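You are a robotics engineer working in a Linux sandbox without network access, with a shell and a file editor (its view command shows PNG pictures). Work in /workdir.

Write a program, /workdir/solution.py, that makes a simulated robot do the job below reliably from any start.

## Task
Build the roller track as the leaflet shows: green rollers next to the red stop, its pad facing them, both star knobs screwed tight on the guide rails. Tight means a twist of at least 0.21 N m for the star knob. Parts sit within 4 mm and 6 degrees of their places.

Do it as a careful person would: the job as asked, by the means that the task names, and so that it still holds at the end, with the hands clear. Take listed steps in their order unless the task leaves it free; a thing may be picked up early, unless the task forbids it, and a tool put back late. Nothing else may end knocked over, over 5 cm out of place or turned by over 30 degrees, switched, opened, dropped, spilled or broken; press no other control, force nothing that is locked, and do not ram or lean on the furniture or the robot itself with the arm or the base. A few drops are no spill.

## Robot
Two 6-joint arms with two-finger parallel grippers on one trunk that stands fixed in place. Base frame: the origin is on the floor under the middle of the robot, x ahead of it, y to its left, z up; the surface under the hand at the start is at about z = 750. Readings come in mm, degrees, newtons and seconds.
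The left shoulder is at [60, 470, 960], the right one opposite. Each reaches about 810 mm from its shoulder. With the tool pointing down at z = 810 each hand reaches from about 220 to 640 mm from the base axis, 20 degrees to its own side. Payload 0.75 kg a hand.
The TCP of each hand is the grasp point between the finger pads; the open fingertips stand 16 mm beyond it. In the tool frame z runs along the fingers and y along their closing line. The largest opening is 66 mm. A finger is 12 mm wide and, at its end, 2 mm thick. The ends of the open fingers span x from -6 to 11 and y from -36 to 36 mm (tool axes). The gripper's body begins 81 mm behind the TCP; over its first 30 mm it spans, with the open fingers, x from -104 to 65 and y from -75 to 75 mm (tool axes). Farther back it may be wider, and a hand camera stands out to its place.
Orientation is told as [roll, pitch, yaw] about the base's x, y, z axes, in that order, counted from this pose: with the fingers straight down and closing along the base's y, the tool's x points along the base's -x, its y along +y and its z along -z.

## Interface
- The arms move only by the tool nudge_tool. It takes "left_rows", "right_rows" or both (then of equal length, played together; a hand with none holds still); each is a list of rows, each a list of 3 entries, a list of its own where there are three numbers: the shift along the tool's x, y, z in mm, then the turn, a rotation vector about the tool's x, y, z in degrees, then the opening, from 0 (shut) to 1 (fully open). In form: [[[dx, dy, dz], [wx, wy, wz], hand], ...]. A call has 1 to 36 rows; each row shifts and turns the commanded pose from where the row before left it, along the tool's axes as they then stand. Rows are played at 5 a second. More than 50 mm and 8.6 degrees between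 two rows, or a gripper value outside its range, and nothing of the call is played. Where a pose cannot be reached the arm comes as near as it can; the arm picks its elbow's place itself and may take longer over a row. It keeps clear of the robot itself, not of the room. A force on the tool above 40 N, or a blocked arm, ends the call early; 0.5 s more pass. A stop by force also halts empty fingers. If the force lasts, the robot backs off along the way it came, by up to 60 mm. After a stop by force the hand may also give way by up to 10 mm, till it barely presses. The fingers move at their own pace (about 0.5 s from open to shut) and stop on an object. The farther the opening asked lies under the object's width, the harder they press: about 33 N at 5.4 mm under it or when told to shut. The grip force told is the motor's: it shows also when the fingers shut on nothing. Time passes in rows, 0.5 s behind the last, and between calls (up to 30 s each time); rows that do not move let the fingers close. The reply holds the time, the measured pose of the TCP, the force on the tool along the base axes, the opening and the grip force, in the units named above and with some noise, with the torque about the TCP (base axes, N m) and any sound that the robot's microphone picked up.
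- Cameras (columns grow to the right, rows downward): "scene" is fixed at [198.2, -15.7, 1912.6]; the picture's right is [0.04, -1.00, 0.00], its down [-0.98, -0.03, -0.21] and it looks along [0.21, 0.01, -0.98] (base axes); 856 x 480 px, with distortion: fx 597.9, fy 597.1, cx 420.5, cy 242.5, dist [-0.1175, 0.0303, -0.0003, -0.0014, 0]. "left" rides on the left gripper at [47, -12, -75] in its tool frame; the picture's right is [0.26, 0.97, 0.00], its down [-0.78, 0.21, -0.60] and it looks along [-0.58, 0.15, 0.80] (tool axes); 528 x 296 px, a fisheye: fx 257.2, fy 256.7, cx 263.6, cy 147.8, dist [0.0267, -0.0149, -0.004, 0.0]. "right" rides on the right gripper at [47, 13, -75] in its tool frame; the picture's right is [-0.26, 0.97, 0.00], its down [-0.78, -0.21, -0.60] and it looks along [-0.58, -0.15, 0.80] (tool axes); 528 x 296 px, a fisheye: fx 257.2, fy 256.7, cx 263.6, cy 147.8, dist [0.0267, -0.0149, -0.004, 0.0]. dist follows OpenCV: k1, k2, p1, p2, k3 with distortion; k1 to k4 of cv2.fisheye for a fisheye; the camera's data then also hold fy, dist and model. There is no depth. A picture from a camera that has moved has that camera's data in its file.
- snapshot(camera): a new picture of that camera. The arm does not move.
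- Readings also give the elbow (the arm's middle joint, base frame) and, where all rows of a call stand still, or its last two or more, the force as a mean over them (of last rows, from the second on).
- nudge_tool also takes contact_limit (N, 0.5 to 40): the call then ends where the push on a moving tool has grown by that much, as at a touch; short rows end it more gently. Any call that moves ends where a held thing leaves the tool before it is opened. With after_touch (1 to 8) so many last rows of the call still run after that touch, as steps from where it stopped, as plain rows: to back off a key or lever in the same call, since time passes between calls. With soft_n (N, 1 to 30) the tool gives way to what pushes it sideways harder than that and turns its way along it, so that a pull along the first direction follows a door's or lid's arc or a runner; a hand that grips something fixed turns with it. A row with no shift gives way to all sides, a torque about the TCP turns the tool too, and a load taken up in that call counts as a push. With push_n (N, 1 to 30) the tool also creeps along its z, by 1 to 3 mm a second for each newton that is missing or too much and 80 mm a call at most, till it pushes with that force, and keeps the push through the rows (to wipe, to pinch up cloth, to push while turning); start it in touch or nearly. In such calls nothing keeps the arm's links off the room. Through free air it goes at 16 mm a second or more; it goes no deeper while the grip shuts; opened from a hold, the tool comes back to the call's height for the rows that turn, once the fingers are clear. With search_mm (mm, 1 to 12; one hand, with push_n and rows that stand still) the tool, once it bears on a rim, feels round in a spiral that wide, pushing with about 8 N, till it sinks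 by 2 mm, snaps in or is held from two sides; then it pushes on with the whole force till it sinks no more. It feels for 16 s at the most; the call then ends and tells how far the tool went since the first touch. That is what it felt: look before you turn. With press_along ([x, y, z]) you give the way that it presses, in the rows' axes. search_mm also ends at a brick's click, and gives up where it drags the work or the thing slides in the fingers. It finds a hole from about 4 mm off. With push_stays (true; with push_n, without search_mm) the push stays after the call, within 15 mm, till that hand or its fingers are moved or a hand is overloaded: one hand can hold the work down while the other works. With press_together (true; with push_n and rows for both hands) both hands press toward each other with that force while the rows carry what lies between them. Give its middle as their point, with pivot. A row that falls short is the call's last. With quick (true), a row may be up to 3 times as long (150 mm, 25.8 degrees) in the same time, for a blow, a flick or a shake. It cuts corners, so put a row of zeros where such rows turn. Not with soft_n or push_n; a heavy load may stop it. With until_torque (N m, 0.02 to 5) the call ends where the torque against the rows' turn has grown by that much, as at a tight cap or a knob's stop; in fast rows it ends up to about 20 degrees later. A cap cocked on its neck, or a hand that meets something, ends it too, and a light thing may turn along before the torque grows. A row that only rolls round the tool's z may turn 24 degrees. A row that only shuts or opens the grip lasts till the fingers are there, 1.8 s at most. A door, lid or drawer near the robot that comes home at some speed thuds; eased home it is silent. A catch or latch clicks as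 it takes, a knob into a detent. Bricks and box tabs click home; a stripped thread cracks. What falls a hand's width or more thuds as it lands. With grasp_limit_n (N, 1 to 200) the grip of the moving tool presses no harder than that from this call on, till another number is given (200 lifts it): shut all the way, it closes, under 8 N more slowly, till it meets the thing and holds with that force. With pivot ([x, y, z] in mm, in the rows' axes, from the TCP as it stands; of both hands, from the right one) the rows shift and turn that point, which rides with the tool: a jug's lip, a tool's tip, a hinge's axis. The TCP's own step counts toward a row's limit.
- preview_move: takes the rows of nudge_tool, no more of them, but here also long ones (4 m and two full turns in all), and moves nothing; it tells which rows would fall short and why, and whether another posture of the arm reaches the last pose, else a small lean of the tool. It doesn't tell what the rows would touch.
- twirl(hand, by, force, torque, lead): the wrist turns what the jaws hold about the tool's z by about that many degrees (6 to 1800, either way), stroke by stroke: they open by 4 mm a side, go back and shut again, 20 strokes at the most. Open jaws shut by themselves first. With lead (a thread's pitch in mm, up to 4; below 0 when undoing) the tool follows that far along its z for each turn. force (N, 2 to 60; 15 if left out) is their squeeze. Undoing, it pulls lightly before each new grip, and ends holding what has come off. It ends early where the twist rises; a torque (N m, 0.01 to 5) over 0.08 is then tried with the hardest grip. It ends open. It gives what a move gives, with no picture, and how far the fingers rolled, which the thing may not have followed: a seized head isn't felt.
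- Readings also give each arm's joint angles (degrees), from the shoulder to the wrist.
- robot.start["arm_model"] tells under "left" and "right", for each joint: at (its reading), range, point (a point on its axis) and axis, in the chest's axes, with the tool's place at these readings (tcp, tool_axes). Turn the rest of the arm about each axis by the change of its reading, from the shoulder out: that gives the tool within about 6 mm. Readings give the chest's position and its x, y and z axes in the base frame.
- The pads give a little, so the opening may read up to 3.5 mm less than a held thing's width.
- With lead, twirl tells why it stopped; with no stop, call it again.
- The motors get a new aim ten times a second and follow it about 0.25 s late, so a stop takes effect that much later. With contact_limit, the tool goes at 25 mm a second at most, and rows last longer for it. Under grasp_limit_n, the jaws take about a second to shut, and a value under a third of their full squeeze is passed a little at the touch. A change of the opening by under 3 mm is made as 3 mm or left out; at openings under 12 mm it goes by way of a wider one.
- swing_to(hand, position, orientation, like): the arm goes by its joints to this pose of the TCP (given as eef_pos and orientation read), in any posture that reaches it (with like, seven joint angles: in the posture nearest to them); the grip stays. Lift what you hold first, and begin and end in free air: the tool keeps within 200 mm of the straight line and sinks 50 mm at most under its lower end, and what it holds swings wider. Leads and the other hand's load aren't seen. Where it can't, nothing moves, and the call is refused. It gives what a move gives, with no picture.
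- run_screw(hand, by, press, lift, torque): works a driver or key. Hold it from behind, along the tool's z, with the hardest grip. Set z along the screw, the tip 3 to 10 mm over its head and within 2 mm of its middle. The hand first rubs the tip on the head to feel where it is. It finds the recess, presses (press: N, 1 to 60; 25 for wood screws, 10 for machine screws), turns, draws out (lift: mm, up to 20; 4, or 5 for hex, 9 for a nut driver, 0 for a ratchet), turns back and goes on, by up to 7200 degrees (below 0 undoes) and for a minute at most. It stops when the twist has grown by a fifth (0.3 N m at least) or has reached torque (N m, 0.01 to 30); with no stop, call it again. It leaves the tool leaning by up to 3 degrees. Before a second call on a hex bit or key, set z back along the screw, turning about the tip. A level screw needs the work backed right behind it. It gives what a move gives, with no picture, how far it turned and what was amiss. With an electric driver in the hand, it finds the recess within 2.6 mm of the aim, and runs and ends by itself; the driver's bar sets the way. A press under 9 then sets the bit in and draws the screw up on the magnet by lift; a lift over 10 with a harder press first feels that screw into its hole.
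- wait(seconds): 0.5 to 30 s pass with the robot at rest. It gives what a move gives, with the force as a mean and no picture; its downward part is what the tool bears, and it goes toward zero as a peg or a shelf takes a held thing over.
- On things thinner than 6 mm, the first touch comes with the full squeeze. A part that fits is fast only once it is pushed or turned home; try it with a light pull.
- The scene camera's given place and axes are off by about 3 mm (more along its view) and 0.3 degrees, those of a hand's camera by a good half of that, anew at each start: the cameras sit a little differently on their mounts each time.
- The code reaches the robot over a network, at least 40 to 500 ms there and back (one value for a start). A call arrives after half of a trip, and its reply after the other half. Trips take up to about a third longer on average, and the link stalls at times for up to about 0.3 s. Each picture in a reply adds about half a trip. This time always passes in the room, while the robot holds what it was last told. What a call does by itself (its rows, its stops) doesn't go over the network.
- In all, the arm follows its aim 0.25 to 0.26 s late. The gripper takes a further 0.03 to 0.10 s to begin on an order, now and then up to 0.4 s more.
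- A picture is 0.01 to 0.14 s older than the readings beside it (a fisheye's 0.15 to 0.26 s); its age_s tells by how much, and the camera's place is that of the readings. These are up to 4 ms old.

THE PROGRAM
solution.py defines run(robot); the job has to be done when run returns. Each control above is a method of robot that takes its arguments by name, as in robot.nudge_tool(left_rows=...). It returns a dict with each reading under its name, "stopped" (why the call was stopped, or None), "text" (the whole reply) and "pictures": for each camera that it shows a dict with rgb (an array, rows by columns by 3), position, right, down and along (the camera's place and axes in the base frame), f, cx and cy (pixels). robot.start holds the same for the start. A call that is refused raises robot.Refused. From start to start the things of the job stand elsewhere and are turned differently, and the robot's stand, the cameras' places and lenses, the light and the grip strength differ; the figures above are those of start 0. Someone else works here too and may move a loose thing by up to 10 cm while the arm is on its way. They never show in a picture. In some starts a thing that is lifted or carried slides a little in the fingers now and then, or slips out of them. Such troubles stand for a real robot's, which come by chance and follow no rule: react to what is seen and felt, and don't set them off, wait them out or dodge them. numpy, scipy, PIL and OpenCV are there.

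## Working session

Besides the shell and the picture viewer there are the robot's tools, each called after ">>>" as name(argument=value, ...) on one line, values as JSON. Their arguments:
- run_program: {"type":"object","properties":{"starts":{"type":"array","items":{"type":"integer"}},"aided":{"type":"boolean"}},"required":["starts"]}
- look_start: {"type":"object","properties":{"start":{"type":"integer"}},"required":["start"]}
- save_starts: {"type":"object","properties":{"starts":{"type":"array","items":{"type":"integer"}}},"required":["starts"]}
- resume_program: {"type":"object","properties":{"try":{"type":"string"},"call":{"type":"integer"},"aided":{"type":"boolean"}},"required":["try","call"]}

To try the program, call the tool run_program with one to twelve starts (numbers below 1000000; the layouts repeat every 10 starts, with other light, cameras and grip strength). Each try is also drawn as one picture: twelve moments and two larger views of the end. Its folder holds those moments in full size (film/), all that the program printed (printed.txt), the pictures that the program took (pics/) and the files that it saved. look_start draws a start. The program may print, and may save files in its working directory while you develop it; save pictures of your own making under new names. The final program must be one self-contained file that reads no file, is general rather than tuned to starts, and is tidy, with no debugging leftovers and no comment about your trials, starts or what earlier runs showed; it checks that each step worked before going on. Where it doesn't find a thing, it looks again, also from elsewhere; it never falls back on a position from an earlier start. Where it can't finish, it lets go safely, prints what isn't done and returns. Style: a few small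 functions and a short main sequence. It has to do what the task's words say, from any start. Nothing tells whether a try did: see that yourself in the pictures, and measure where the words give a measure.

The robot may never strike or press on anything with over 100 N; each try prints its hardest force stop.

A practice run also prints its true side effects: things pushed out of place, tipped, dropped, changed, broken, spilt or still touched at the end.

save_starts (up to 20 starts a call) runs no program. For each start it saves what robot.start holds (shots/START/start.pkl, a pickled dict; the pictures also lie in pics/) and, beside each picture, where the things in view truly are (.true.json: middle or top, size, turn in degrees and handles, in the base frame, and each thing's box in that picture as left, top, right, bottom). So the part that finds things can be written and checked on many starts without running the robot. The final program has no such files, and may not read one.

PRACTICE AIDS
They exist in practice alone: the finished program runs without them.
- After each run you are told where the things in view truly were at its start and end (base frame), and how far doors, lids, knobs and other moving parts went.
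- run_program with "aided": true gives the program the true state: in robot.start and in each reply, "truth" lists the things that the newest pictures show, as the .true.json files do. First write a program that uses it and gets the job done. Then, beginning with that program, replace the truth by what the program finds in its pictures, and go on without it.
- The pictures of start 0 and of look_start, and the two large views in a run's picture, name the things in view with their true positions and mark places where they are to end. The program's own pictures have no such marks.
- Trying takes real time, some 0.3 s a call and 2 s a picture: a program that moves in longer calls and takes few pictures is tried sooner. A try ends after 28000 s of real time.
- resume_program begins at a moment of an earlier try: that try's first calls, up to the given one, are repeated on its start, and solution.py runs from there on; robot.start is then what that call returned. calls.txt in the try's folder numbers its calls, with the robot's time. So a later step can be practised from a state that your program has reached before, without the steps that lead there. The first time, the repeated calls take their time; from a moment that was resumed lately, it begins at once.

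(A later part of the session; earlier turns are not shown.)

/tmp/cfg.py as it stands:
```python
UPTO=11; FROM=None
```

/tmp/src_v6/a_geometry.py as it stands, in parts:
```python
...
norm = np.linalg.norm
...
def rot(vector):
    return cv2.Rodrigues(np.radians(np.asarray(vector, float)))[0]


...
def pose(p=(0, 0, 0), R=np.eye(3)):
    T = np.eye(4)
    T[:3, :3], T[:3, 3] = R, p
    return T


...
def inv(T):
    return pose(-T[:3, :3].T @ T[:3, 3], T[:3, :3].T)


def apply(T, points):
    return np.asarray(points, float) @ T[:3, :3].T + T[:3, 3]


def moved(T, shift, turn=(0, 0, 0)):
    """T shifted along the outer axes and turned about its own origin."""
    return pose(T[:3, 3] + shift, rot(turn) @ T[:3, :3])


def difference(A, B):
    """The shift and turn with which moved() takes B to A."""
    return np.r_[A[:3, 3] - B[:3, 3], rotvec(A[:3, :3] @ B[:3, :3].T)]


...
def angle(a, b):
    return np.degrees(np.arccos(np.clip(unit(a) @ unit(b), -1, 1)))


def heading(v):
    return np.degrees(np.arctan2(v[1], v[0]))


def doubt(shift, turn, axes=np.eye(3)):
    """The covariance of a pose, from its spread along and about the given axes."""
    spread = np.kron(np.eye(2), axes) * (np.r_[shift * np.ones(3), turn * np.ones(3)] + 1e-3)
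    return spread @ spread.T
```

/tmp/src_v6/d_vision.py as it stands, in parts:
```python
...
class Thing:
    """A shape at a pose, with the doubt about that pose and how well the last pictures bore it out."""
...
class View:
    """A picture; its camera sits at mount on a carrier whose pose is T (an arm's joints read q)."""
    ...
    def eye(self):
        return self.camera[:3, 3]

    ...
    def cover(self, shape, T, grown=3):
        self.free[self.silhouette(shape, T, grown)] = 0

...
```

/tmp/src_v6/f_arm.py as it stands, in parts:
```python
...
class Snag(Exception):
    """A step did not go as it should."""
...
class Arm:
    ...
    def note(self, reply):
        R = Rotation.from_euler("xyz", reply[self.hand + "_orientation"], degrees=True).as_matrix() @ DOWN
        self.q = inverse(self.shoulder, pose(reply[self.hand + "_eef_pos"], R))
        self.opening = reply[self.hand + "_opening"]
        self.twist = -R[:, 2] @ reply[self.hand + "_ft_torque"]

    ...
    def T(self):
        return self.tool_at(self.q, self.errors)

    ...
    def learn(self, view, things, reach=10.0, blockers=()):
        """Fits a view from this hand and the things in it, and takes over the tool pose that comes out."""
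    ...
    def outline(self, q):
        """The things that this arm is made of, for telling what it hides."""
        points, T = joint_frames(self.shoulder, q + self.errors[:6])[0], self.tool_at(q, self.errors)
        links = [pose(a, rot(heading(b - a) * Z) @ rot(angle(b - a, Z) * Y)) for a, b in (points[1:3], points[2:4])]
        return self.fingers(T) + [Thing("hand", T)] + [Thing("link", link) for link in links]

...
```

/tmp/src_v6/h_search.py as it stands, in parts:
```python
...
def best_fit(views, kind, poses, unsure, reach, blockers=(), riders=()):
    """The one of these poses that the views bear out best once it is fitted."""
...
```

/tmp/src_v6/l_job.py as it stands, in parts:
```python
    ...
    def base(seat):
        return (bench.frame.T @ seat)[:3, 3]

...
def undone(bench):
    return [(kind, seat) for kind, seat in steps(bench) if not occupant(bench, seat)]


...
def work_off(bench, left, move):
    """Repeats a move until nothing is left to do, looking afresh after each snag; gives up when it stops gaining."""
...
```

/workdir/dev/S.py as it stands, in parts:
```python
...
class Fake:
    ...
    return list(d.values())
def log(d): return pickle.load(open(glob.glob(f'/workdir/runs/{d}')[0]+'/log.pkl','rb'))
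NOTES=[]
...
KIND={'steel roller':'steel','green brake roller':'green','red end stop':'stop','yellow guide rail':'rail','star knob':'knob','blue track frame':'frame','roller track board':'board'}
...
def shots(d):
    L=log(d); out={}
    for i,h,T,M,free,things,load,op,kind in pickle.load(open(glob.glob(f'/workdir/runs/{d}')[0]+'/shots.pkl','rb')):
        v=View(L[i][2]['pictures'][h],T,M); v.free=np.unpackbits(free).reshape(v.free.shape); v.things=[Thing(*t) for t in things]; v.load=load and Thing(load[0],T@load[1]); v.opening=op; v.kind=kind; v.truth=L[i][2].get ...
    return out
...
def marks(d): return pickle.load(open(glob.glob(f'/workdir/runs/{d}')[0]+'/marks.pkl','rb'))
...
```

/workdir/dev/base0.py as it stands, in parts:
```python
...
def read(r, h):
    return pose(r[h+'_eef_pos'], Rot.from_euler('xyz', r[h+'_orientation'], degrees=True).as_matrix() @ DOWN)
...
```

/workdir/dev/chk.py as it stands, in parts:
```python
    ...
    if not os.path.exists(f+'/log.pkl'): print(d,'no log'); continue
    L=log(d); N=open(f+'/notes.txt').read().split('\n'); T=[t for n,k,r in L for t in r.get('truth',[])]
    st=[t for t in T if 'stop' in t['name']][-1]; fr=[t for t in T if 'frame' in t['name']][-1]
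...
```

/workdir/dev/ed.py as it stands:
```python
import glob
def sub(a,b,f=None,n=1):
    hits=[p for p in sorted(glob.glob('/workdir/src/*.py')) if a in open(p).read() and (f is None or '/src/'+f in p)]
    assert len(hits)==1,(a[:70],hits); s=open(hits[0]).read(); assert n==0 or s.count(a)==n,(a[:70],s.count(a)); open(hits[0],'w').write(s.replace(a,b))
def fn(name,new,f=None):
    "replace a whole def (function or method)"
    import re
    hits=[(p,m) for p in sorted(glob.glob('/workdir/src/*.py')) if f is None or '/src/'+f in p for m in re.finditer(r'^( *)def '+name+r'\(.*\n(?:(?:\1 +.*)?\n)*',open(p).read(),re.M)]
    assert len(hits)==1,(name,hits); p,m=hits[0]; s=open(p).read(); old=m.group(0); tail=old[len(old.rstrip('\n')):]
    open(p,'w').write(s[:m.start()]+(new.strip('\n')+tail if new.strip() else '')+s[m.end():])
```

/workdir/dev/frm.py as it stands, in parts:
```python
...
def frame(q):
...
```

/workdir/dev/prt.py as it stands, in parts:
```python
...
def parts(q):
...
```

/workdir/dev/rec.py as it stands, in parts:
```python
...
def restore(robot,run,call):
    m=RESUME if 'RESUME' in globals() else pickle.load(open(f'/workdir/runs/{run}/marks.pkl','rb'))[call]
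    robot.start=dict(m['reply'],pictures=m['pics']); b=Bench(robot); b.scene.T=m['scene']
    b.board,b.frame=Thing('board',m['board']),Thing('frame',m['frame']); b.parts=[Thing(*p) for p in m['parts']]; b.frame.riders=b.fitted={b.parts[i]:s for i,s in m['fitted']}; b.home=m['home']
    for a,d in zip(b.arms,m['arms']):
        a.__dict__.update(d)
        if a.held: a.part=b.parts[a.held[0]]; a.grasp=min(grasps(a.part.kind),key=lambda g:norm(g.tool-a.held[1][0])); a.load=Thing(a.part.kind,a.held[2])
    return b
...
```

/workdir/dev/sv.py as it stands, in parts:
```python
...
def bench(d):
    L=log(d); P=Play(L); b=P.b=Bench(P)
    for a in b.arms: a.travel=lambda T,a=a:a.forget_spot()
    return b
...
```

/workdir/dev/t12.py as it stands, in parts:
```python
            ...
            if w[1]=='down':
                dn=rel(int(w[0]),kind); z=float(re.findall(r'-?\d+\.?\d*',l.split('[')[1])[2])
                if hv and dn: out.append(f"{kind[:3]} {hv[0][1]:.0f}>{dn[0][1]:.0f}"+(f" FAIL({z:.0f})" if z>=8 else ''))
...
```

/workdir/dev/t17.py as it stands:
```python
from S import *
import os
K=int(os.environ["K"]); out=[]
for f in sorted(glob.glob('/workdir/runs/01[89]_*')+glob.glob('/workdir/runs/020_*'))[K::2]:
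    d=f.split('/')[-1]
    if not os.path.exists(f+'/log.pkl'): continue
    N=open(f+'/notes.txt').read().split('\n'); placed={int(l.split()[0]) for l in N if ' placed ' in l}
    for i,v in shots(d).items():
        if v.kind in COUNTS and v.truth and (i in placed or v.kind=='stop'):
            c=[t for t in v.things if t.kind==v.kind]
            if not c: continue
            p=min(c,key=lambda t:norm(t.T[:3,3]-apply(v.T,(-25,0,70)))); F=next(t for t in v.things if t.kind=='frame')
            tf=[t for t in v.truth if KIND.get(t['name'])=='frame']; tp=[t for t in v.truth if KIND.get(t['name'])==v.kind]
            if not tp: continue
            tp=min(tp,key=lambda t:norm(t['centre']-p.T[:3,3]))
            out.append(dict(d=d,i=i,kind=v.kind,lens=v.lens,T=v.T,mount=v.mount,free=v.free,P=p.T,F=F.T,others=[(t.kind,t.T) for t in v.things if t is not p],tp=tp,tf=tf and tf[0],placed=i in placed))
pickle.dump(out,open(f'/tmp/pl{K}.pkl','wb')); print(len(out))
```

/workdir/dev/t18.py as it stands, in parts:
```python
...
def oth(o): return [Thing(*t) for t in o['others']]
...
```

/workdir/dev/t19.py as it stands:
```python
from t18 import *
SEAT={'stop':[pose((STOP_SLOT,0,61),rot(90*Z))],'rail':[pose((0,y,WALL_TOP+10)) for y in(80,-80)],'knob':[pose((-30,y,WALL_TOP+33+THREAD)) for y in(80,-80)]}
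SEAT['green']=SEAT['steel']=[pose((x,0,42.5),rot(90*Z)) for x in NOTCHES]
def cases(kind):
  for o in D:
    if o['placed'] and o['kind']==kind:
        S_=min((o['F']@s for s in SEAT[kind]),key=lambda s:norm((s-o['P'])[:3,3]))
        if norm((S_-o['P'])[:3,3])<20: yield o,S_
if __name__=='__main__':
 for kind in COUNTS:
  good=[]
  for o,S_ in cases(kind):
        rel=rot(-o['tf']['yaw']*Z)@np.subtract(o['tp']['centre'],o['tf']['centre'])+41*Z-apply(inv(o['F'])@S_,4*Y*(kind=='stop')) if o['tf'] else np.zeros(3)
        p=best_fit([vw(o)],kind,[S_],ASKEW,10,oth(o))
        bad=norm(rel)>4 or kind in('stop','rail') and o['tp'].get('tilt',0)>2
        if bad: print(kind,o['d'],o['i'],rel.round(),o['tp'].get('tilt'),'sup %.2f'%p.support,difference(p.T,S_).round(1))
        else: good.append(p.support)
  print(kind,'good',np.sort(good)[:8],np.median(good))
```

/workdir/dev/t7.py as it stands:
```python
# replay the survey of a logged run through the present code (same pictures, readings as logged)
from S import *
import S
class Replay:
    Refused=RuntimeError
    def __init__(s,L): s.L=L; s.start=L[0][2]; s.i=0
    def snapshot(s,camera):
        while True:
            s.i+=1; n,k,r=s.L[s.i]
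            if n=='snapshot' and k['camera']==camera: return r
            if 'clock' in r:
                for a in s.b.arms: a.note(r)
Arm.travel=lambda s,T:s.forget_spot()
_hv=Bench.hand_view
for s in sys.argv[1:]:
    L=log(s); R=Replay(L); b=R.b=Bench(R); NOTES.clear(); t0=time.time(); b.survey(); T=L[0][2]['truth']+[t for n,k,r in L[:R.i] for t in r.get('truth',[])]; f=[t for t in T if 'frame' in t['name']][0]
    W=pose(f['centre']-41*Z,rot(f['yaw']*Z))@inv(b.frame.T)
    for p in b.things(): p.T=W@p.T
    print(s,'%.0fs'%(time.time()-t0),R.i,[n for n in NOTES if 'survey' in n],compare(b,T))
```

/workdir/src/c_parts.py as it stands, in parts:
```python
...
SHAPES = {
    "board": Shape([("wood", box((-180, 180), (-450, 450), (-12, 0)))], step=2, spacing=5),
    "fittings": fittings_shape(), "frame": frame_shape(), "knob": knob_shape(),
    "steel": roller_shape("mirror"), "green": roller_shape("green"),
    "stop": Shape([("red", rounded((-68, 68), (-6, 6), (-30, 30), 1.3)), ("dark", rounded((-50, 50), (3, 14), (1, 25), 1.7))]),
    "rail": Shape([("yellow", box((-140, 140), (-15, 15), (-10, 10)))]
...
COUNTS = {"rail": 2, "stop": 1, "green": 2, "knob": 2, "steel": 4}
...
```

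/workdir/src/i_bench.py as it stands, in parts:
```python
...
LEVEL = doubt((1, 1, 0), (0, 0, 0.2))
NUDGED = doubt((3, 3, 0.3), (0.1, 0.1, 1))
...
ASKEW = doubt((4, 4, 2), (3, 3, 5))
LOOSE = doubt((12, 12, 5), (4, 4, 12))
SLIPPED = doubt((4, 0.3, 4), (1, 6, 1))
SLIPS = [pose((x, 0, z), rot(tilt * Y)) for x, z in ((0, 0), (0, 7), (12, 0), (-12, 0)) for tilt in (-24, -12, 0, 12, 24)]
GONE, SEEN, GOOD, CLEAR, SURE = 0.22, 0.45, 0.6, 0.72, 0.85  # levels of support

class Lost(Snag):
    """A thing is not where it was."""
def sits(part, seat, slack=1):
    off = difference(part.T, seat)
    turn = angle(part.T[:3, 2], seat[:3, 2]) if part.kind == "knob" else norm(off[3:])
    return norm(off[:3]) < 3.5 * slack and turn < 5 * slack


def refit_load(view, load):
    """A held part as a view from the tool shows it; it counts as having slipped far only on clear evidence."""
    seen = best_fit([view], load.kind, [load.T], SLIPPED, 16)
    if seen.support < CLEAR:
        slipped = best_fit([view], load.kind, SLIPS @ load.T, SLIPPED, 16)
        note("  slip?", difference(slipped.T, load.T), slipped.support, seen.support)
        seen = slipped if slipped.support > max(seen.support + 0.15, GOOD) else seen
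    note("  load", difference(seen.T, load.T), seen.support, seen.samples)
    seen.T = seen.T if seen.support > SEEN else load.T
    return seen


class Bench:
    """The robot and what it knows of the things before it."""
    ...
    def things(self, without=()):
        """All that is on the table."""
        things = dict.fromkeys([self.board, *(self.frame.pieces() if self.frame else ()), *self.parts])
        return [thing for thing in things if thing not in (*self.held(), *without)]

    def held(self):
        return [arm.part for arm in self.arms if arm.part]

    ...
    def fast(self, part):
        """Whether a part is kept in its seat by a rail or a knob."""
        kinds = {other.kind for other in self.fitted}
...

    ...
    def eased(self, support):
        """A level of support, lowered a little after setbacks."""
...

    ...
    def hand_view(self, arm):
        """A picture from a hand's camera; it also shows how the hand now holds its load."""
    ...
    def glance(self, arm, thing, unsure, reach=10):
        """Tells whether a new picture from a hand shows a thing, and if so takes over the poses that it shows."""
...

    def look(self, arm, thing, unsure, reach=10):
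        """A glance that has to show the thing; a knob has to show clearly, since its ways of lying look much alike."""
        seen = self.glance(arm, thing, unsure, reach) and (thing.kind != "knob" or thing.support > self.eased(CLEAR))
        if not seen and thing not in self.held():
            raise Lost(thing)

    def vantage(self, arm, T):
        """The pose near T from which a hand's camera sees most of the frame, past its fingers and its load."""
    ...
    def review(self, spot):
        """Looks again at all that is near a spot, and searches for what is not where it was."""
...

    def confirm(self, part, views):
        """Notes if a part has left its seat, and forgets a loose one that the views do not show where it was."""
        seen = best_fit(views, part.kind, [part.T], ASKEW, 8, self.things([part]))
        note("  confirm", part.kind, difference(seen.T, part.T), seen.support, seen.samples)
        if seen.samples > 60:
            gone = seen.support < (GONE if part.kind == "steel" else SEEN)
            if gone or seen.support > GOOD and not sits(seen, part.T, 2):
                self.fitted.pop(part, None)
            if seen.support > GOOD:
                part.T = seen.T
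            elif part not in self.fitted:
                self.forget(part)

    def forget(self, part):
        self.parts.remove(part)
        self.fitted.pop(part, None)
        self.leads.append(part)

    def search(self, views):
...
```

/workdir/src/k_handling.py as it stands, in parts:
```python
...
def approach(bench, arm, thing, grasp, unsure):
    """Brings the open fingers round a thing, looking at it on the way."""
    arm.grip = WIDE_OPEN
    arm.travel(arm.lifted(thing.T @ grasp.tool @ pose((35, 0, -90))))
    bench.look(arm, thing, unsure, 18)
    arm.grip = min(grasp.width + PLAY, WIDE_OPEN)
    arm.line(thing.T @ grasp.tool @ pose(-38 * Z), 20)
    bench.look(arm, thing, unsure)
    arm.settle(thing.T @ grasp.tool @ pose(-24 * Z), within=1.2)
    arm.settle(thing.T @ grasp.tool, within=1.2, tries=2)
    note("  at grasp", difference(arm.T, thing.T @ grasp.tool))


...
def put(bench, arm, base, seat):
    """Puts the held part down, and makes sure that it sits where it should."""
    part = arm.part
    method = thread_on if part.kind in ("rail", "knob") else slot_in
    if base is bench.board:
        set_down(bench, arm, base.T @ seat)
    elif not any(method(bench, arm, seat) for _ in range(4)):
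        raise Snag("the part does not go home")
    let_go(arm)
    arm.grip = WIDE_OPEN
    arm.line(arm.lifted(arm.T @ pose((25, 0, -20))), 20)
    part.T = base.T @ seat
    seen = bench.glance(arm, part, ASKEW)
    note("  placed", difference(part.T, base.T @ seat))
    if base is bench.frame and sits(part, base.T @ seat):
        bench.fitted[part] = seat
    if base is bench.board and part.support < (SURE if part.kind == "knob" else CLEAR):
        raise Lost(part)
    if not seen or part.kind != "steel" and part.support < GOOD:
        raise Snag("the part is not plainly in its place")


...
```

View /workdir/v/a.png

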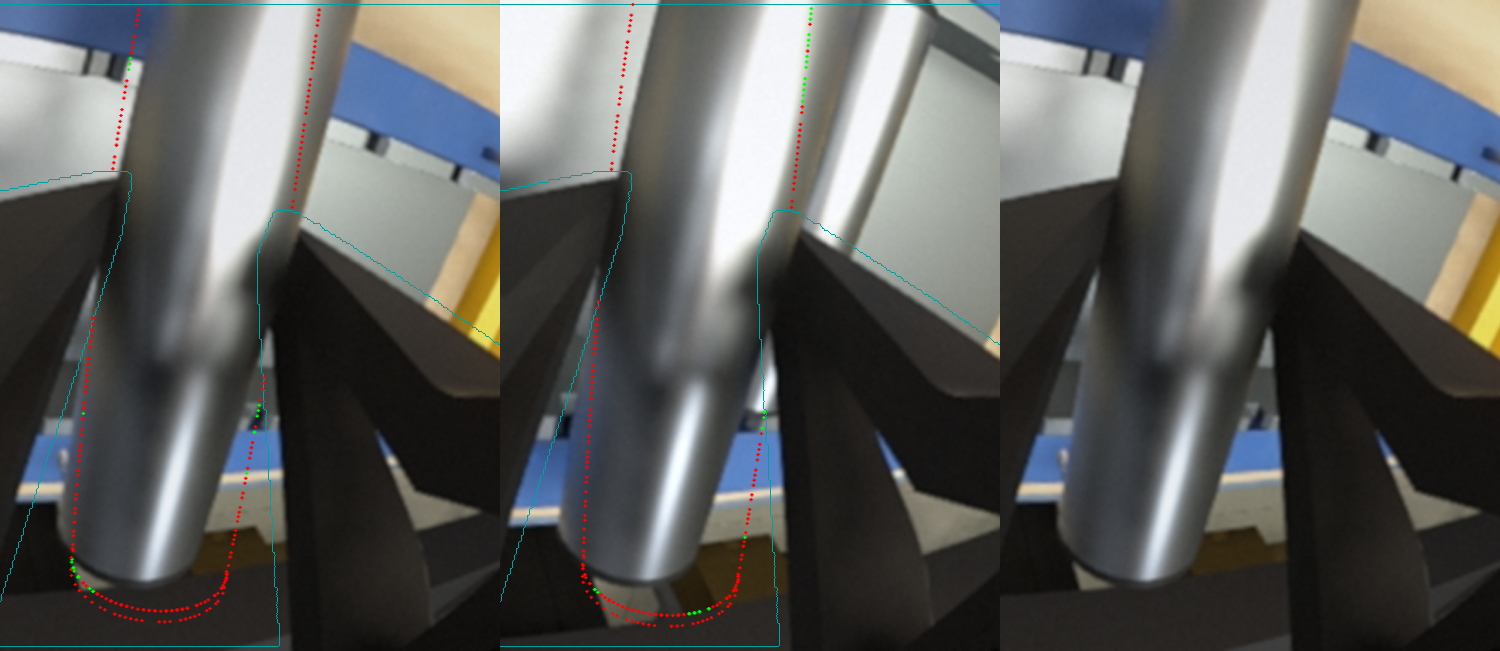

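```bash
cd /workdir/dev; cat > t22.py <<'E'
from S import *
import os,re
K=int(os.environ["K"]); chains=[]; downs=[]
nums=lambda l:np.array(re.findall(r'-?\d+\.?\d*',l.split('[')[1].split(']')[0]),float)
for f in sorted(glob.glob('/workdir/runs/01[89]_*')+glob.glob('/workdir/runs/02[01]_*'))[K::2]:
    d=f.split('/')[-1]
    if not os.path.exists(f+'/log.pkl'): continue
    S=shots(d); N=open(f+'/notes.txt').read().split('\n'); ch=None; kind=None
    for l in N:
        w=l.split()
        if len(w)<2: continue
        if w[1]=='leg': kind=w[3]
        if w[1]=='closed': ch=None
        if w[1]=='down':
            v=S[max(k for k in S if k<int(w[0]))]; F=next(t for t in v.things if t.kind=='frame'); downs.append((d,int(w[0]),kind,F.T[:3,:3].T@nums(l)[:3]))
        if w[1]=='load' and int(w[0]) in S and S[int(w[0])].load:
            v=S[int(w[0])]; P=inv(v.T)@v.load.T; df=nums(l); sup=float(w[-2])
            if ch is None: ch=dict(d=d,kind=v.load.kind,prior=moved(P,-df[:3],-df[3:]) if sup>SEEN else P,views=[]); chains.append(ch)
            F=next(t for t in v.things if t.kind=='frame'); tf=[t for t in v.truth if KIND.get(t['name'])=='frame']; tp=[t for t in v.truth if KIND.get(t['name'])==v.load.kind]; c=None
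            if tf and tp and v.kind=='frame':
                tp=min(tp,key=lambda t:norm(t['centre']-v.load.T[:3,3])); c=apply(inv(v.T),F.T[:3,3]+41*Z+np.subtract(tp['centre'],tf[0]['centre']))
            ch['views'].append(dict(i=int(w[0]),lens=v.lens,mount=v.mount,opening=v.opening,c=c))
pickle.dump(chains,open(f'/tmp/ch{K}.pkl','wb')); pickle.dump(downs,open(f'/tmp/dn{K}.pkl','wb'))
E
./two t22.py
cat > t23.py <<'E'
from S import *
import os
K=int(os.environ["K"]); C=pickle.load(open(f'/tmp/ch{K}.pkl','rb'))
def vw(o):
    u=View(o['lens'],np.eye(4),o['mount'])
    for k,s in(('finger+',1),('finger-',-1)): u.cover(SHAPES[k],pose(s*o['opening']/2*Y))
    return u
def make(margin,D,reach):
  def f(view,load):
    seen=best_fit([view],load.kind,[load.T],D,reach)
    for poses in ([load.T],SLIPS@load.T):
        if seen.support<(1-margin if len(poses)==1 else CLEAR):
            s=best_fit([view],load.kind,poses,SLIPPED,16)
            if s.support>max(seen.support+margin,GOOD if len(poses)>1 else 0): seen=s
    seen.T=seen.T if seen.support>SEEN else load.T
    return seen
  return f
def ev(f):
    R=[]
    for ch in C:
        load=Thing(ch['kind'],ch['prior'])
        for o in ch['views']:
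            load=f(vw(o),load)
            if o['c'] is not None: R.append((ch['d'],o['i'],ch['kind'],apply(load.T,4*Y*(ch['kind']=='stop'))-o['c'],load.support,o['c']-apply(ch['prior'],4*Y*(ch['kind']=='stop'))))
    return R
if __name__=='__main__':
    pickle.dump({'old':ev(refit_load),'a':ev(make(.15,doubt((1.5,.3,1),(1,1,1)),6)),'b':ev(make(.15,doubt((1,.3,.5),(.5,.5,.5)),4.5))},open(f'/tmp/r{K}.pkl','wb'))
E
./two t23.py; cat > t24.py <<'E'
from S import *
A,B=(pickle.load(open(f'/tmp/r{k}.pkl','rb')) for k in(0,1))
for m in A:
    R=A[m]+B[m]; print(m,*[f"{k} {np.percentile([norm(r[3][::2]) for r in R if r[2]==k],[50,90,98]).round(1)}" for k in COUNTS])
    print('   ',*[f"{r[0][1:3]}_{r[0][9:]}:{r[1]} {r[2][:3]} {r[3][::2].round().astype(int)} {r[4]:.2f};" for r in R if norm(r[3][::2])>4])
E
python3 t24.py; ./py <<'E'
D=sum((pickle.load(open(f'/tmp/dn{k}.pkl','rb')) for k in(0,1)),[])
for k in('steel','green','stop'): print(k,[(r[0][1:3]+r[0][9:],r[1],round(float(r[3][0]),1)) for r in sorted((r for r in D if r[2]==k and r[3][2]<8),key=lambda r:-abs(r[3][0]))[:5]],np.percentile([r[3][2] for r in D if r[2]==k and r[0][:3]=='021'],[0,50,90,98]))
E
```

```text
old rail [0.8 1.4 1.8] stop [1.  1.9 3.3] green [0.6 1.2 2.1] knob [0.9 1.7 2.9] steel [1.  2.1 4.6]
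    18_60:75 ste [-1 -4] 0.63; 18_62:88 ste [-5  0] 0.47; 18_64:628 sto [-6  5] 0.16; 18_64:631 sto [-7  4] 0.14; 19_70:94 ste [ 2 -4] 0.72; 19_84:123 ste [ 2 -4] 0.18; 21_110:73 ste [ 3 -5] 0.68; 21_112:599 kno [ 3 -9] 0.53; 21_114:122 ste [ 3 -8] 0.60; 21_116:97 ste [-3 -3] 0.68; 21_118:445 kno [ 0 12] 0.47; 21_118:448 kno [-1 11] 0.52; 18_65:133 ste [ 3 -4] 0.78; 18_67:154 ste [ 5 -6] 0.68; 21_115:40 ste [-7  0] 0.66; 21_117:123 ste [-2 -4] 0.72; 21_119:126 ste [ 3 -6] 0.62;
a rail [0.8 1.4 1.8] stop [1.2 2.6 5. ] green [0.7 1.4 2.3] knob [0.9 1.7 2.8] steel [0.9 1.9 3. ]
    18_64:628 sto [-6  5] 0.03; 18_64:631 sto [-7  4] 0.01; 21_112:599 kno [ 3 -4] 0.40; 21_114:130 ste [5 0] 0.71; 21_114:133 ste [ 5 -1] 0.73; 21_118:445 kno [ 0 12] 0.46; 21_118:448 kno [-1 11] 0.51; 19_77:199 sto [ 4 -2] 0.98; 19_87:244 sto [ 4 -3] 0.98;
b rail [0.9 1.5 2.1] stop [1.3 3.2 4.7] green [0.8 1.6 2.3] knob [1.  1.9 3. ] steel [1.1 2.3 3.8]
    18_64:628 sto [-6  5] 0.02; 18_64:631 sto [-7  4] 0.01; 19_84:123 ste [ 2 -4] 0.39; 21_110:73 ste [ 3 -5] 0.67; 21_112:599 kno [ 3 -9] 0.53; 21_114:156 ste [ 4 -2] 0.72; 21_118:445 kno [ 0 12] 0.47; 21_118:448 kno [-1 11] 0.52; 18_61:368 sto [-1 -4] 0.86; 18_65:130 ste [ 4 -2] 0.79; 19_75:124 ste [ 2 -4] 0.78; 19_77:199 sto [ 4 -2] 0.98; 21_123:108 ste [ 4 -2] 0.81;
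steel [('21110', 77, 4.5), ('1863', 167, -3.4), ('2089', 51, -3.4), ('1861', 272, -3.3), ('1869', 75, -3.1)] [-0.3   0.6   5.4   6.78]
green [('1865', 173, 3.7), ('2085', 150, 3.3), ('2082', 161, 3.3), ('1867', 221, 3.1), ('1987', 225, 3.1)] [-0.5   0.45  6.79  7.36]
stop [('1864', 634, 3.7), ('1863', 339, -2.0), ('2083', 276, -1.7), ('2082', 225, 1.6), ('1862', 242, 1.4)] [-1.6  -0.8  -0.01  0.31]
```

```bash
cd /workdir/dev; cat > t25.py <<'E'
from t23 import *
import t23
t23.C[:]=[c for c in C if c['kind']=='steel']
pickle.dump({str(k):ev(make(k[0],doubt((k[1],.3,k[2]),(1,k[3],1)),k[4])) for k in[(.2,1.5,1,1,6),(.25,1.5,1,1,6),(.2,2,1,1,8),(.2,2,.7,.7,8),(.25,3,.7,.7,10),(.2,2,1.5,1.5,6)]},open(f'/tmp/r{K}.pkl','wb'))
E
./two t25.py; sed -i 's/for k in COUNTS\])/for k in set(r[2] for r in R)])/' t24.py; python3 t24.py; sed -i "s#/020_\*#/02[01]_*#" t17.py; ./two t17.py; cat > t26.py <<'E'
from t19 import *
AMISS=[pose((s*x,y,z),rot(-s*a*Y)) for s in(1,-1) for x,z,a in((5,5,13),(3,10,7),(7,0,18)) for y in(-6,0,6)]
R=[]
for o,S_ in cases('steel'):
    p=best_fit([vw(o)],'steel',[S_],doubt((1.5,.7,.7),.5,S_[:3,:3]),5,oth(o)); q=best_fit([vw(o)],'steel',S_@AMISS,ASKEW,10,oth(o))
    R.append((o['d'][1:3]+o['d'][9:],o['i'],p.support,p.evidence,p.samples,q.support,q.evidence,sits(q,S_,1.5),(inv(S_)@q.T)[:3,3].round(),angle(q.T[:3,0],S_[:3,0])))
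for r in sorted(R,key=lambda r:r[2]-r[5])[:5]+sorted(R,key=lambda r:r[2])[:3]: print(*[round(float(x),2) if isinstance(x,float) else x for x in r])
print(np.percentile([r[2] for r in R],[2,10,50,90]))
E
./two t26.py
```

```text
(0.2, 1.5, 1, 1, 6) steel [0.9 1.9 3. ]
    21_114:130 ste [5 0] 0.71; 21_114:133 ste [ 5 -1] 0.73;
(0.25, 1.5, 1, 1, 6) steel [1.  1.9 3.1]
    18_62:114 ste [2 4] 0.60; 21_114:130 ste [5 0] 0.71; 21_114:133 ste [ 5 -1] 0.73;
(0.2, 2, 1, 1, 8) steel [0.9 2.  3.5]
    21_114:130 ste [6 0] 0.70; 21_114:133 ste [ 6 -1] 0.71; 19_75:124 ste [ 3 -4] 0.79;
(0.2, 2, 0.7, 0.7, 8) steel [1.1 2.4 3.7]
    18_60:82 ste [4 1] 0.68; 19_84:123 ste [ 2 -4] 0.41; 21_114:156 ste [ 4 -2] 0.78; 18_65:130 ste [ 4 -2] 0.79; 19_75:121 ste [ 3 -3] 0.69; 19_75:124 ste [ 3 -4] 0.79; 21_123:108 ste [ 4 -2] 0.80;
(0.25, 3, 0.7, 0.7, 10) steel [1.2 2.7 4.7]
    18_60:82 ste [5 1] 0.66; 18_60:85 ste [4 0] 0.72; 18_62:114 ste [3 3] 0.61; 19_84:123 ste [ 2 -4] 0.41; 21_114:130 ste [9 0] 0.62; 21_114:133 ste [10 -1] 0.63; 21_114:156 ste [ 5 -2] 0.76; 18_65:130 ste [ 4 -2] 0.79; 18_65:133 ste [ 5 -4] 0.76; 19_75:121 ste [ 3 -3] 0.70; 19_75:124 ste [ 3 -4] 0.77; 21_123:108 ste [ 5 -2] 0.80;
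(0.2, 2, 1.5, 1.5, 6) steel [0.9 1.8 2.8]
   
378
377
1975 111 0.45 12.49 78 0.57 18.18 False [-0. -0.  7.] 9.09
1867 115 0.52 16.14 76 0.62 31.05 False [1. 4. 9.] 8.98
2082 75 0.52 17.44 70 0.59 20.25 False [-0.  1.  9.] 8.08
21119 137 0.44 10.61 69 0.49 16.31 False [-1. -3.  9.] 7.37
1867 93 0.45 15.08 74 0.51 25.33 False [1. 1. 8.] 10.83
21119 137 0.44 10.61 69 0.49 16.31 False [-1. -3.  9.] 7.37
21117 83 0.44 13.18 74 0.47 23.11 False [1. 0. 9.] 11.06
1975 111 0.45 12.49 78 0.57 18.18 False [-0. -0.  7.] 9.09
[0.45 0.51 0.59 0.7 ]
21110 82 0.13 -6.67 60 0.76 28.35 False [-5. -7. -1.] 19.86
2083 166 0.4 3.99 38 0.6 14.82 False [ 1. -0.  5.] 13.98
2094 115 0.49 17.64 75 0.55 18.84 False [0. 0. 7.] 10.79
1864 183 0.45 17.13 75 0.51 18.47 False [0. 2. 7.] 10.5
2081 177 0.62 19.66 71 0.68 22.45 False [-2. -0.  6.] 10.11
21110 82 0.13 -6.67 60 0.76 28.35 False [-5. -7. -1.] 19.86
2083 166 0.4 3.99 38 0.6 14.82 False [ 1. -0.  5.] 13.98
1864 183 0.45 17.13 75 0.51 18.47 False [0. 2. 7.] 10.5
[0.44 0.49 0.6  0.68]
```

```bash
cd /workdir/dev; python3 - <<'E'
from ed import *
fn('sits','''def snug(T):
    """The doubt about a part that sits in its seat at this pose."""
    return doubt((1.5, 0.7, 0.7), 0.5, T[:3, :3])
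''')
fn('refit_load','''def refit_load(view, load):
    """A held part as a view from the tool shows it; it counts as having slipped only on clear evidence."""
    seen = best_fit([view], load.kind, [load.T], GRIPPED, 6)
    for poses, least in (([load.T], SEEN), (SLIPS @ load.T, GOOD)):
        if seen.support < CLEAR:
            slipped = best_fit([view], load.kind, poses, SLIPPED, 16)
            note("  slip?", difference(slipped.T, load.T), slipped.support, seen.support)
            seen = slipped if slipped.support > max(seen.support + 0.18, least) else seen
    note("  load", difference(seen.T, load.T), seen.support, seen.samples)
    seen.T = seen.T if seen.support > SEEN else load.T
    return seen
''')
sub('''SLIPPED = doubt(''','''GRIPPED = doubt((2, 0.3, 1.5), (1, 1.5, 1))
SLIPPED = doubt(''')
sub('''GONE, SEEN, GOOD, CLEAR, SURE = 0.22, 0.45,''','''TIPPED = [pose((tilt / 3, y, 0), rot(-tilt * Y)) for tilt in (-18, -9, 0, 9, 18) for y in (-6, 0, 6)]
GONE, FAINT, SEEN, GOOD, CLEAR, SURE = 0.22, 0.33, 0.45,''')
fn('confirm','''    def confirm(self, part, views):
        """Notes if a part has left its seat, and forgets a loose one that the views do not show about where it was."""
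        others, poses = self.things([part]), [part.T]
        if part in self.fitted:
            seen = best_fit(views, part.kind, poses, snug(part.T), 5, others)
            note("  seated", part.kind, difference(seen.T, part.T), seen.support, seen.samples)
            if seen.samples < 60 or seen.support > (FAINT if part.kind == "steel" else SEEN):
                return
            del self.fitted[part]
            poses = part.T @ TIPPED
        seen = best_fit(views, part.kind, poses, ASKEW, 8, others)
        note("  confirm", part.kind, difference(seen.T, part.T), seen.support, seen.samples)
        if seen.samples > 60:
            if seen.support > GOOD:
                part.T = seen.T
            else:
                self.forget(part)
''')
sub('''    seen = bench.glance(arm, part, ASKEW)
    note("  placed", difference(part.T, base.T @ seat))
    if base is bench.frame and sits(part, base.T @ seat):
        bench.fitted[part] = seat
    if base is bench.board and part.support < (SURE if part.kind == "knob" else CLEAR):
        raise Lost(part)
    if not seen or part.kind != "steel" and part.support < GOOD:
        raise Snag("the part is not plainly in its place")
''','''    bench.glance(arm, part, ASKEW if base is bench.board else snug(part.T))
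    note("  placed", difference(part.T, base.T @ seat))
    if base is bench.frame:
        bench.fitted[part] = seat
        if part.support < (SEEN if part.kind == "steel" else GOOD):
            raise Snag("the part is not plainly in its place")
    elif part.support < (SURE if part.kind == "knob" else CLEAR):
        raise Lost(part)
''')
E
grep -n "sits(" ../src/*.py; cat > t27.py <<'E'
from t19 import *
for kind in COUNTS:
  R=[]
  for o,S_ in cases(kind):
    if kind=='knob': S_=pose(S_[:3,3],rot(heading(o['P'][:3,0])*Z))
    R.append((best_fit([vw(o)],kind,[S_],snug(S_),10,oth(o)).support,o['d'][1:3]+'_'+o['d'][9:]+':%d'%o['i']))
  R.sort(); print(kind,*['%.2f %s;'%r for r in R[:5]],'median %.2f'%R[len(R)//2][0])
import t23
pickle.dump({'new':t23.ev(refit_load)},open(f'/tmp/r{K}.pkl','wb'))
E
./two t27.py | sort; python3 t24.py
```

```text
green 0.70 20_92:150; 0.75 18_65:214; 0.75 18_63:222; 0.76 21_119:169; 0.76 19_73:295; median 0.79
green 0.71 20_86:177; 0.72 18_68:178; 0.74 20_81:297; 0.74 20_81:272; 0.75 20_83:233; median 0.80
knob 0.70 18_69:425; 0.71 19_79:463; 0.81 21_119:490; 0.83 19_79:390; 0.83 18_65:435; median 0.94
knob 0.72 21_118:538; 0.79 19_78:467; 0.80 19_70:502; 0.81 21_118:458; 0.82 19_84:594; median 0.88
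rail 0.81 20_82:255; 0.81 19_71:466; 0.84 18_69:324; 0.85 21_119:377; 0.86 18_67:338; median 0.90
rail 0.83 18_62:275; 0.84 21_112:411; 0.84 21_110:396; 0.85 20_89:346; 0.86 18_66:292; median 0.91
steel 0.27 21_110:82; 0.40 20_83:166; 0.46 18_64:183; 0.47 20_81:103; 0.47 18_64:204; median 0.60
steel 0.44 21_117:83; 0.44 21_119:137; 0.45 21_115:102; 0.45 19_75:111; 0.45 18_67:93; median 0.59
stop 0.28 18_63:344; 0.28 20_97:215; 0.31 18_63:314; 0.34 19_71:375; 0.76 18_65:240; median 0.92
stop 0.58 18_64:639; 0.74 18_66:204; 0.74 19_70:250; 0.75 21_118:259; 0.77 18_68:229; median 0.91
new steel [0.9 1.8 2.8] green [0.6 1.2 2. ] stop [1.1 2.3 4.2] knob [0.9 1.7 2.6] rail [0.8 1.4 1.8]
    18_64:628 sto [-6  5] 0.01; 18_64:631 sto [-7  4] 0.04; 21_118:445 kno [ 0 12] 0.46; 21_118:448 kno [-1 11] 0.52;
```

```bash
cd /workdir/dev; cat > x1.py <<'E'

def run(robot):
    b=restore(robot,*FROM)
    b.review(apply(b.frame.T,(-46,0,40)))
    work_off(b,lambda b:undone(b)[:max(0,len(undone(b))-(11-UPTO))],advance)
    note('UNDONE',[k for k,_ in undone(b)])
E
./go 4 021_start110 92 x1.py; ./nt 020_start80 440 575 110 | grep -E "SNAG|leg|look knob|cand|confirm kn|closed|choose"
```

```text
445 choose knob inf 0
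445 choose knob 21.79 2
445 leg right knob 33 [ 326 -529 775.] [ 357 -542 777.]
447 look knob [ 1.2 1.8 0.6 -0.1 0 0 ] 0.97 73 arm [-0.1 0 0 ]
449 look knob [ 0.2 -0.3 0.1 -0.1 0 -0.4] 0.98 118 arm [0 0.1 0 ]
453 closed 31.60 33
464 look knob [ 1.5 0.3 -0.1 0 8 0.4] 0.92 31 arm [-0.1 0 -0.1]
464 choose knob 15.36 1
464 leg right knob 33 [ 360 -541 777.] [ 282 -110 852.]
467 look knob [0 0 0 0 0 0.] 0.00 0 arm [-0.1 -0.3 -0.1]
467 SNAG knob
481 cand knob [ 350 -531 780.] 0.33 174
481 cand knob [ 330 -483 893.] 0.07 116
481 cand knob [ 360 -539 779.] 1.00 189
481 choose knob 15.29 1
481 leg right knob 33 [ 360 -539 779.] [ 283 -110 852.]
483 look knob [0 0 0 0 0 0.] 0.00 0 arm [0 -0.1 -0.1]
483 SNAG knob
497 cand knob [ 358 -529 774.] 0.35 178
497 cand knob [ 328 -478 905.] 0.06 128
497 cand knob [ 360 -538 781.] 1.00 189
497 choose knob 14.21 1
497 leg right knob 33 [ 360 -538 781.] [ 283 -110 852.]
499 look knob [0 0 0 0 0 0.] 0.00 0 arm [ 0 -0.1 -0.1]
499 SNAG knob
513 cand knob [ 331 -483 893.] 0.05 142
513 cand knob [ 360 -539 779.] 1.00 190
513 choose knob 19.38 1
513 leg right knob 33 [ 360 -539 779.] [ 283 -110 852.]
515 look knob [0 0 0 0 0 0.] 0.00 0 arm [ 0 -0.1 -0.1]
515 SNAG knob
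525 cand knob [ 360 -538 780.] 1.00 191
525 choose knob 18.70 1
525 leg right knob 33 [ 360 -538 780.] [ 283 -109 852.]
527 look knob [0 0 0 0 0 0.] 0.00 0 arm [ 0.1 0 -0.2]
527 SNAG knob
537 cand knob [ 360 -539 780.] 0.99 190
537 choose knob 15.70 1
537 leg right knob 33 [ 360 -539 780.] [ 283 -110 852.]
539 look knob [0 0 0 0 0 0.] 0.00 0 arm [0 -0.1 -0.3]
539 SNAG knob
549 cand knob [ 360 -539 779.] 0.99 191
549 choose knob 23.06 1
549 choose knob 16.57 1
549 leg right knob 33 [ 360 -539 779.] [ 283 -110 852.]
551 look knob [0 0 0 0 0 0.] 0.00 0 arm [ 0 0 -0.1]
551 SNAG knob
561 cand knob [ 360 -538 781.] 1.00 192
561 choose knob 22.08 1
561 choose knob 19.94 2
561 leg right knob 33 [ 360 -538 781.] [ 371 -528 776.]
563 look knob [ 0.2 -0.8 0.9 -0.4 -2.4 0.4] 0.95 82 arm [ 0 0 -0.1]
565 look knob [-0.5 0.2 0.3 -0.4 6 1.4] 0.85 120 arm [0 0.1 0 ]
570 closed 31.60 33
```

>>> resume_program(try="021_start110", call=92, aided=true)

```text
start 110: the program ran to its end; ended at 326 s after 60 calls; force stops 0; side effects: none; picture: runs/022_start110/film.png
truly, at the start (base frame, mm): blue track frame middle [425.0, -20.0, 803.0], turned -90.0 degrees; steel roller middle [365.0, 244.0, 777.0], turned -90.0 degrees; steel roller middle [365.0, 374.0, 777.0], turned -90.0 degrees; steel roller middle [525.0, 245.0, 777.0], turned -90.0 degrees; steel roller middle [499.0, 428.0, 777.0], turned 12.0 degrees; green brake roller middle [365.0, 309.0, 777.0], turned -90.0 degrees; green brake roller middle [525.0, 310.0, 777.0], turned -90.0 degrees; red end stop middle [538.0, -445.0, 792.0], turned -60.0 degrees; yellow guide rail middle [445.0, -256.0, 772.0], turned -180.0 degrees; yellow guide rail middle [445.0, -322.0, 772.0], turned -180.0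 degrees; star knob middle [325.0, -410.0, 775.0], turned 90.0 degrees; star knob middle [331.0, -489.0, 766.0], turned -6.0 degrees; roller track board middle [445.0, -20.0, 762.0], turned -90.0 degrees
truly, at the end (base frame, mm): blue track frame middle [425.0, -20.0, 803.0], turned -90.0 degrees; steel roller middle [427.0, -26.0, 805.0], turned -90.0 degrees; steel roller middle [426.0, 78.0, 805.0], turned 90.0 degrees; steel roller middle [421.0, 20.0, 804.0], turned -91.0 degrees; steel roller middle [426.0, 130.0, 805.0], turned 90.0 degrees; green brake roller middle [365.0, 309.0, 777.0], turned -90.0 degrees; green brake roller middle [525.0, 309.0, 777.0], turned -90.0 degrees; red end stop middle [538.0, -445.0, 792.0], turned -60.0 degrees; yellow guide rail middle [445.0, -256.0, 772.0], turned -180.0 degrees; yellow guide rail middle [445.0, -322.0, 772.0], turned -180.0 degrees; star knob middle [325.0, -410.0, 775.0], turned 90.0 degrees; star knob middle [331.0, -489.0, 766.0], turned -6.0 degrees; roller track board middle [445.0, -20.0, 762.0], turned -90.0 degrees; leaflet middle [753.0, 27.0, 883.0], turned -90.0 degrees
truly, parts that move: middle left locker door turns from 0 (shut) to 100 (open) degrees: 0 at the start, 0 to 0 on the way, 0 at the end
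```

```bash
cd /workdir/dev; ./nt 022_start110 0 14; sed -n 1,12p t8.py | cut -c1-260; grep -n "def restore" -A12 rec.py | cut -c1-220; grep -n "class Replay" -A14 t*.py | cut -c1-200 | head -20
```

```text
8 again board [-0.2 -0.4 0 0 0 0 ] 0.98
8 again frame [-0.3 0 0 0 0 0 ] 0.74
8 seated steel [ 1.5 0.2 0.2 0 -0.1 0.1] 0.69 162
8 seated steel [-2.4 0.1 -0.1 0 -0.1 0.2] 0.34 163
8 MARK 2
8 choose steel 7.90 1
8 leg left steel 30 [358 375 777.] [419 78 805.]
10 look steel [0 -0.5 -0.2 0.1 -0.7 -0.3] 0.87 68 arm [0 0 -0.]
12 look steel [-0.2 0.1 -0.1 0 0.2 0.2] 0.89 49 arm [ 0 0 0.]
14 at grasp [-0.8 0.7 -0.2 0 0.2 0.2]
import sys; A=sys.argv[1:]; sys.argv=sys.argv[:1]
exec(open('t7.py').read())
def first(s):
    L=log(s); R=Replay(L); b=R.b=Bench(R); NOTES.clear(); V=[]; b.search=V.extend; b.survey(); return b,V,L
if __name__=='__main__':
  for s in A:
    b,V,L=first(s)
    for k in COUNTS: b.find(k,V)
    print(s,[k for k in COUNTS if b.missing(k)]); print('\n'.join(n for n in NOTES if 'cand' in n and (b.missing(n.split()[1]) or 'rail' in n)))
    for p in b.parts[:2]:
        print('rail',heading(p.T[:,0]),[(round(t.evidence,1),round(t.support,2),t.samples) for t in (best_fit(V,'rail',[p.T@sp],NUDGED,4,b.things([p])) for sp in spins(180))])
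    M=pickle.load(open(f'/workdir/runs/{s}/marks.pkl','rb')); print([heading(T[:,0]) for k,T in M[min(M)]['parts'] if k=='rail'])
19:def restore(robot,run,call):
20-    m=RESUME if 'RESUME' in globals() else pickle.load(open(f'/workdir/runs/{run}/marks.pkl','rb'))[call]
21-    robot.start=dict(m['reply'],pictures=m['pics']); b=Bench(robot); b.scene.T=m['scene']
22-    b.board,b.frame=Thing('board',m['board']),Thing('frame',m['frame']); b.parts=[Thing(*p) for p in m['parts']]; b.frame.riders=b.fitted={b.parts[i]:s for i,s in m['fitted']}; b.home=m['home']
23-    for a,d in zip(b.arms,m['arms']):
24-        a.__dict__.update(d)
25-        if a.held: a.part=b.parts[a.held[0]]; a.grasp=min(grasps(a.part.kind),key=lambda g:norm(g.tool-a.held[1][0])); a.load=Thing(a.part.kind,a.held[2])
26-    return b
27-def save():
28-    pickle.dump(LOG,open('log.pkl','wb')); pickle.dump(SHOTS,open('shots.pkl','wb')); pickle.dump(MARKS,open('marks.pkl','wb')); open('notes.txt','w').write('\n'.join(NOTES)+'\n')
29-_run=globals().get('run')
30-def run(robot):
31-    try: _run(Rec(robot))
t7.py:4:class Replay:
t7.py-5-    Refused=RuntimeError
t7.py-6-    def __init__(s,L): s.L=L; s.start=L[0][2]; s.i=0
t7.py-7-    def snapshot(s,camera):
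t7.py-8-        while True:
t7.py-9-            s.i+=1; n,k,r=s.L[s.i]
t7.py-10-            if n=='snapshot' and k['camera']==camera: return r
t7.py-11-            if 'clock' in r:
t7.py-12-                for a in s.b.arms: a.note(r)
t7.py-13-Arm.travel=lambda s,T:s.forget_spot()
t7.py-14-_hv=Bench.hand_view
t7.py-15-for s in sys.argv[1:]:
t7.py-16-    L=log(s); R=Replay(L); b=R.b=Bench(R); NOTES.clear(); t0=time.time(); b.survey(); T=L[0][2]['truth']+[t for n,k,r in L[:R.i] for t in r.get('truth',[])]; f=[t for t in T if 'frame' in t['
t7.py-17-    W=pose(f['centre']-41*Z,rot(f['yaw']*Z))@inv(b.frame.T)
t7.py-18-    for p in b.things(): p.T=W@p.T
```

```bash
cd /workdir/dev; cat > t28.py <<'E'
from S import *
import os
K=int(os.environ["K"]); R=[]
for f in sorted(glob.glob('/workdir/runs/01[789]_*')+glob.glob('/workdir/runs/02[01]_*'))[K::2]:
    d=f.split('/')[-1]
    if not os.path.exists(f+'/log.pkl'): continue
    N=[l.split() for l in open(f+'/notes.txt') if l[0].isdigit()]
    if not any('confirm' in w for w in N): continue
    L=log(d); M=marks(d); snag=None
    for w in N:
        if w[1]=='SNAG': snag=int(w[0])
        if w[1]=='again' and w[2]=='frame' and snag:
            j=int(w[0]); later=[k for k in M if k>=j]; m0=M[max(k for k in M if k<=snag)]; s0,snag=snag,None
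            if not later: continue
            m=M[min(later)]; b=Bench(Fake(L[0][2])); b.scene.T=m['scene']
            b.board,b.frame=Thing('board',m['board']),Thing('frame',m['frame']); b.parts=[Thing(*p) for p in m['parts']]; b.frame.riders=b.fitted={b.parts[i]:s for i,s in m['fitted']}
            for a,dd in zip(b.arms,m['arms']): a.__dict__.update(dd); a.part=a.load=None
            V=[]
            for i in range(s0,j+1):
                n,k,r=L[i]
                if n=='snapshot' and i>s0:
                    if k['camera']=='scene':
                        v=View(r['pictures']['scene'],b.scene.T,unsure=doubt(1,.05)); V.append(v)
                        for t in b.left.outline(b.left.q)+b.right.outline(b.right.q): v.cover(t.shape,t.T)
                    else:
                        a=b.arms[k['camera']=='right']; b.robot.snapshot=lambda camera:r; v=b.hand_view(a); b.board.doubt,b.frame.doubt=NUDGED,LEVEL; a.learn(v,[b.board,b.frame],blockers=b.things()); V.append(v)
                elif 'left_eef_pos' in r:
                    for a in b.arms: a.note(r)
            for p in list(b.fitted):
                if b.fast(p): continue
                o=b.things([p]); s=best_fit(V,p.kind,[p.T],snug(p.T),5,o)
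                if s.samples<60: continue
                t=best_fit(V,p.kind,p.T@TIPPED,ASKEW,8,o) if s.support<CLEAR else s
                R.append((round(s.support,2),round(t.support,2),p.kind,d[1:3]+'_'+d[9:],j,s.samples,round(angle(t.T[:3,0],p.T[:3,0]))))
for k in COUNTS: X_=sorted(r for r in R if r[2]==k); print(k,len(X_),*['%.2f/%.2f %s:%d n%d a%d;'%(r[:2]+r[3:]) for r in X_[:7 if k=='steel' else 2]])
E
./two t28.py | sort
```

```text
green 16 0.75/0.75 17_31:286 n344 a0; 0.77/0.77 17_31:286 n362 a0;
green 43 0.50/0.82 19_70:306 n103 a1; 0.60/0.78 21_112:272 n146 a0;
knob 0
knob 0
rail 3 0.84/0.84 20_82:321 n250 a0; 0.89/0.89 20_82:321 n309 a0;
rail 5 0.88/0.88 17_37:523 n748 a0; 0.89/0.89 19_76:329 n199 a0;
steel 48 0.51/0.52 17_31:286 n117 a4; 0.55/0.55 19_71:162 n80 a3; 0.55/0.56 18_61:187 n70 a3; 0.55/0.71 17_55:156 n72 a2; 0.56/0.60 17_31:286 n94 a0; 0.56/0.61 17_55:156 n98 a3; 0.57/0.55 19_87:109 n89 a6;
steel 86 0.36/0.63 21_110:92 n141 a13; 0.48/0.62 18_64:501 n80 a9; 0.48/0.71 18_64:414 n82 a10; 0.50/0.60 17_37:184 n104 a1; 0.51/0.55 17_37:160 n105 a1; 0.51/0.66 18_64:545 n91 a7; 0.52/0.56 17_37:136 n109 a4;
stop 3 0.76/0.76 20_97:259 n75 a0; 0.87/0.87 20_80:265 n96 a0;
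stop 8 0.85/0.85 19_70:306 n107 a0; 0.87/0.87 21_110:235 n89 a0;
```

```bash
cd /workdir/dev; python3 - <<'E'
from ed import *
sub('''0.22, 0.33, 0.45,''','''0.22, 0.42, 0.45,''')
sub('''seen.support > (FAINT if part.kind == "steel" else SEEN):''','''seen.support > FAINT:''')
sub('''            if seen.support > GOOD:
                part.T = seen.T
            else:
                self.forget(part)
''','''            part.T = seen.T if seen.support > SEEN else part.T
            if seen.support < GOOD:
                self.forget(part)
''')
fn('look','''    def look(self, arm, thing, unsure, reach=10):
        """A glance that has to show the thing unless it is hidden; a knob clearly, since its ways of lying look much alike."""
        seen = self.glance(arm, thing, unsure, reach) and (thing.kind != "knob" or thing.support > self.eased(CLEAR))
        if not seen and thing.samples > 15 and thing not in self.held():
            raise Lost(thing)
        return seen or thing in self.held()
''')
sub('''    bench.look(arm, thing, unsure, 18)
''','''    seen = bench.look(arm, thing, unsure, 18)
''')
sub('''    bench.look(arm, thing, unsure)
''','''    if not (bench.look(arm, thing, unsure, 10 if seen else 18) or seen):
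        raise Lost(thing)
''')
E
./go 4 021_start110 92 x1.py
```

```text
(no output)
```

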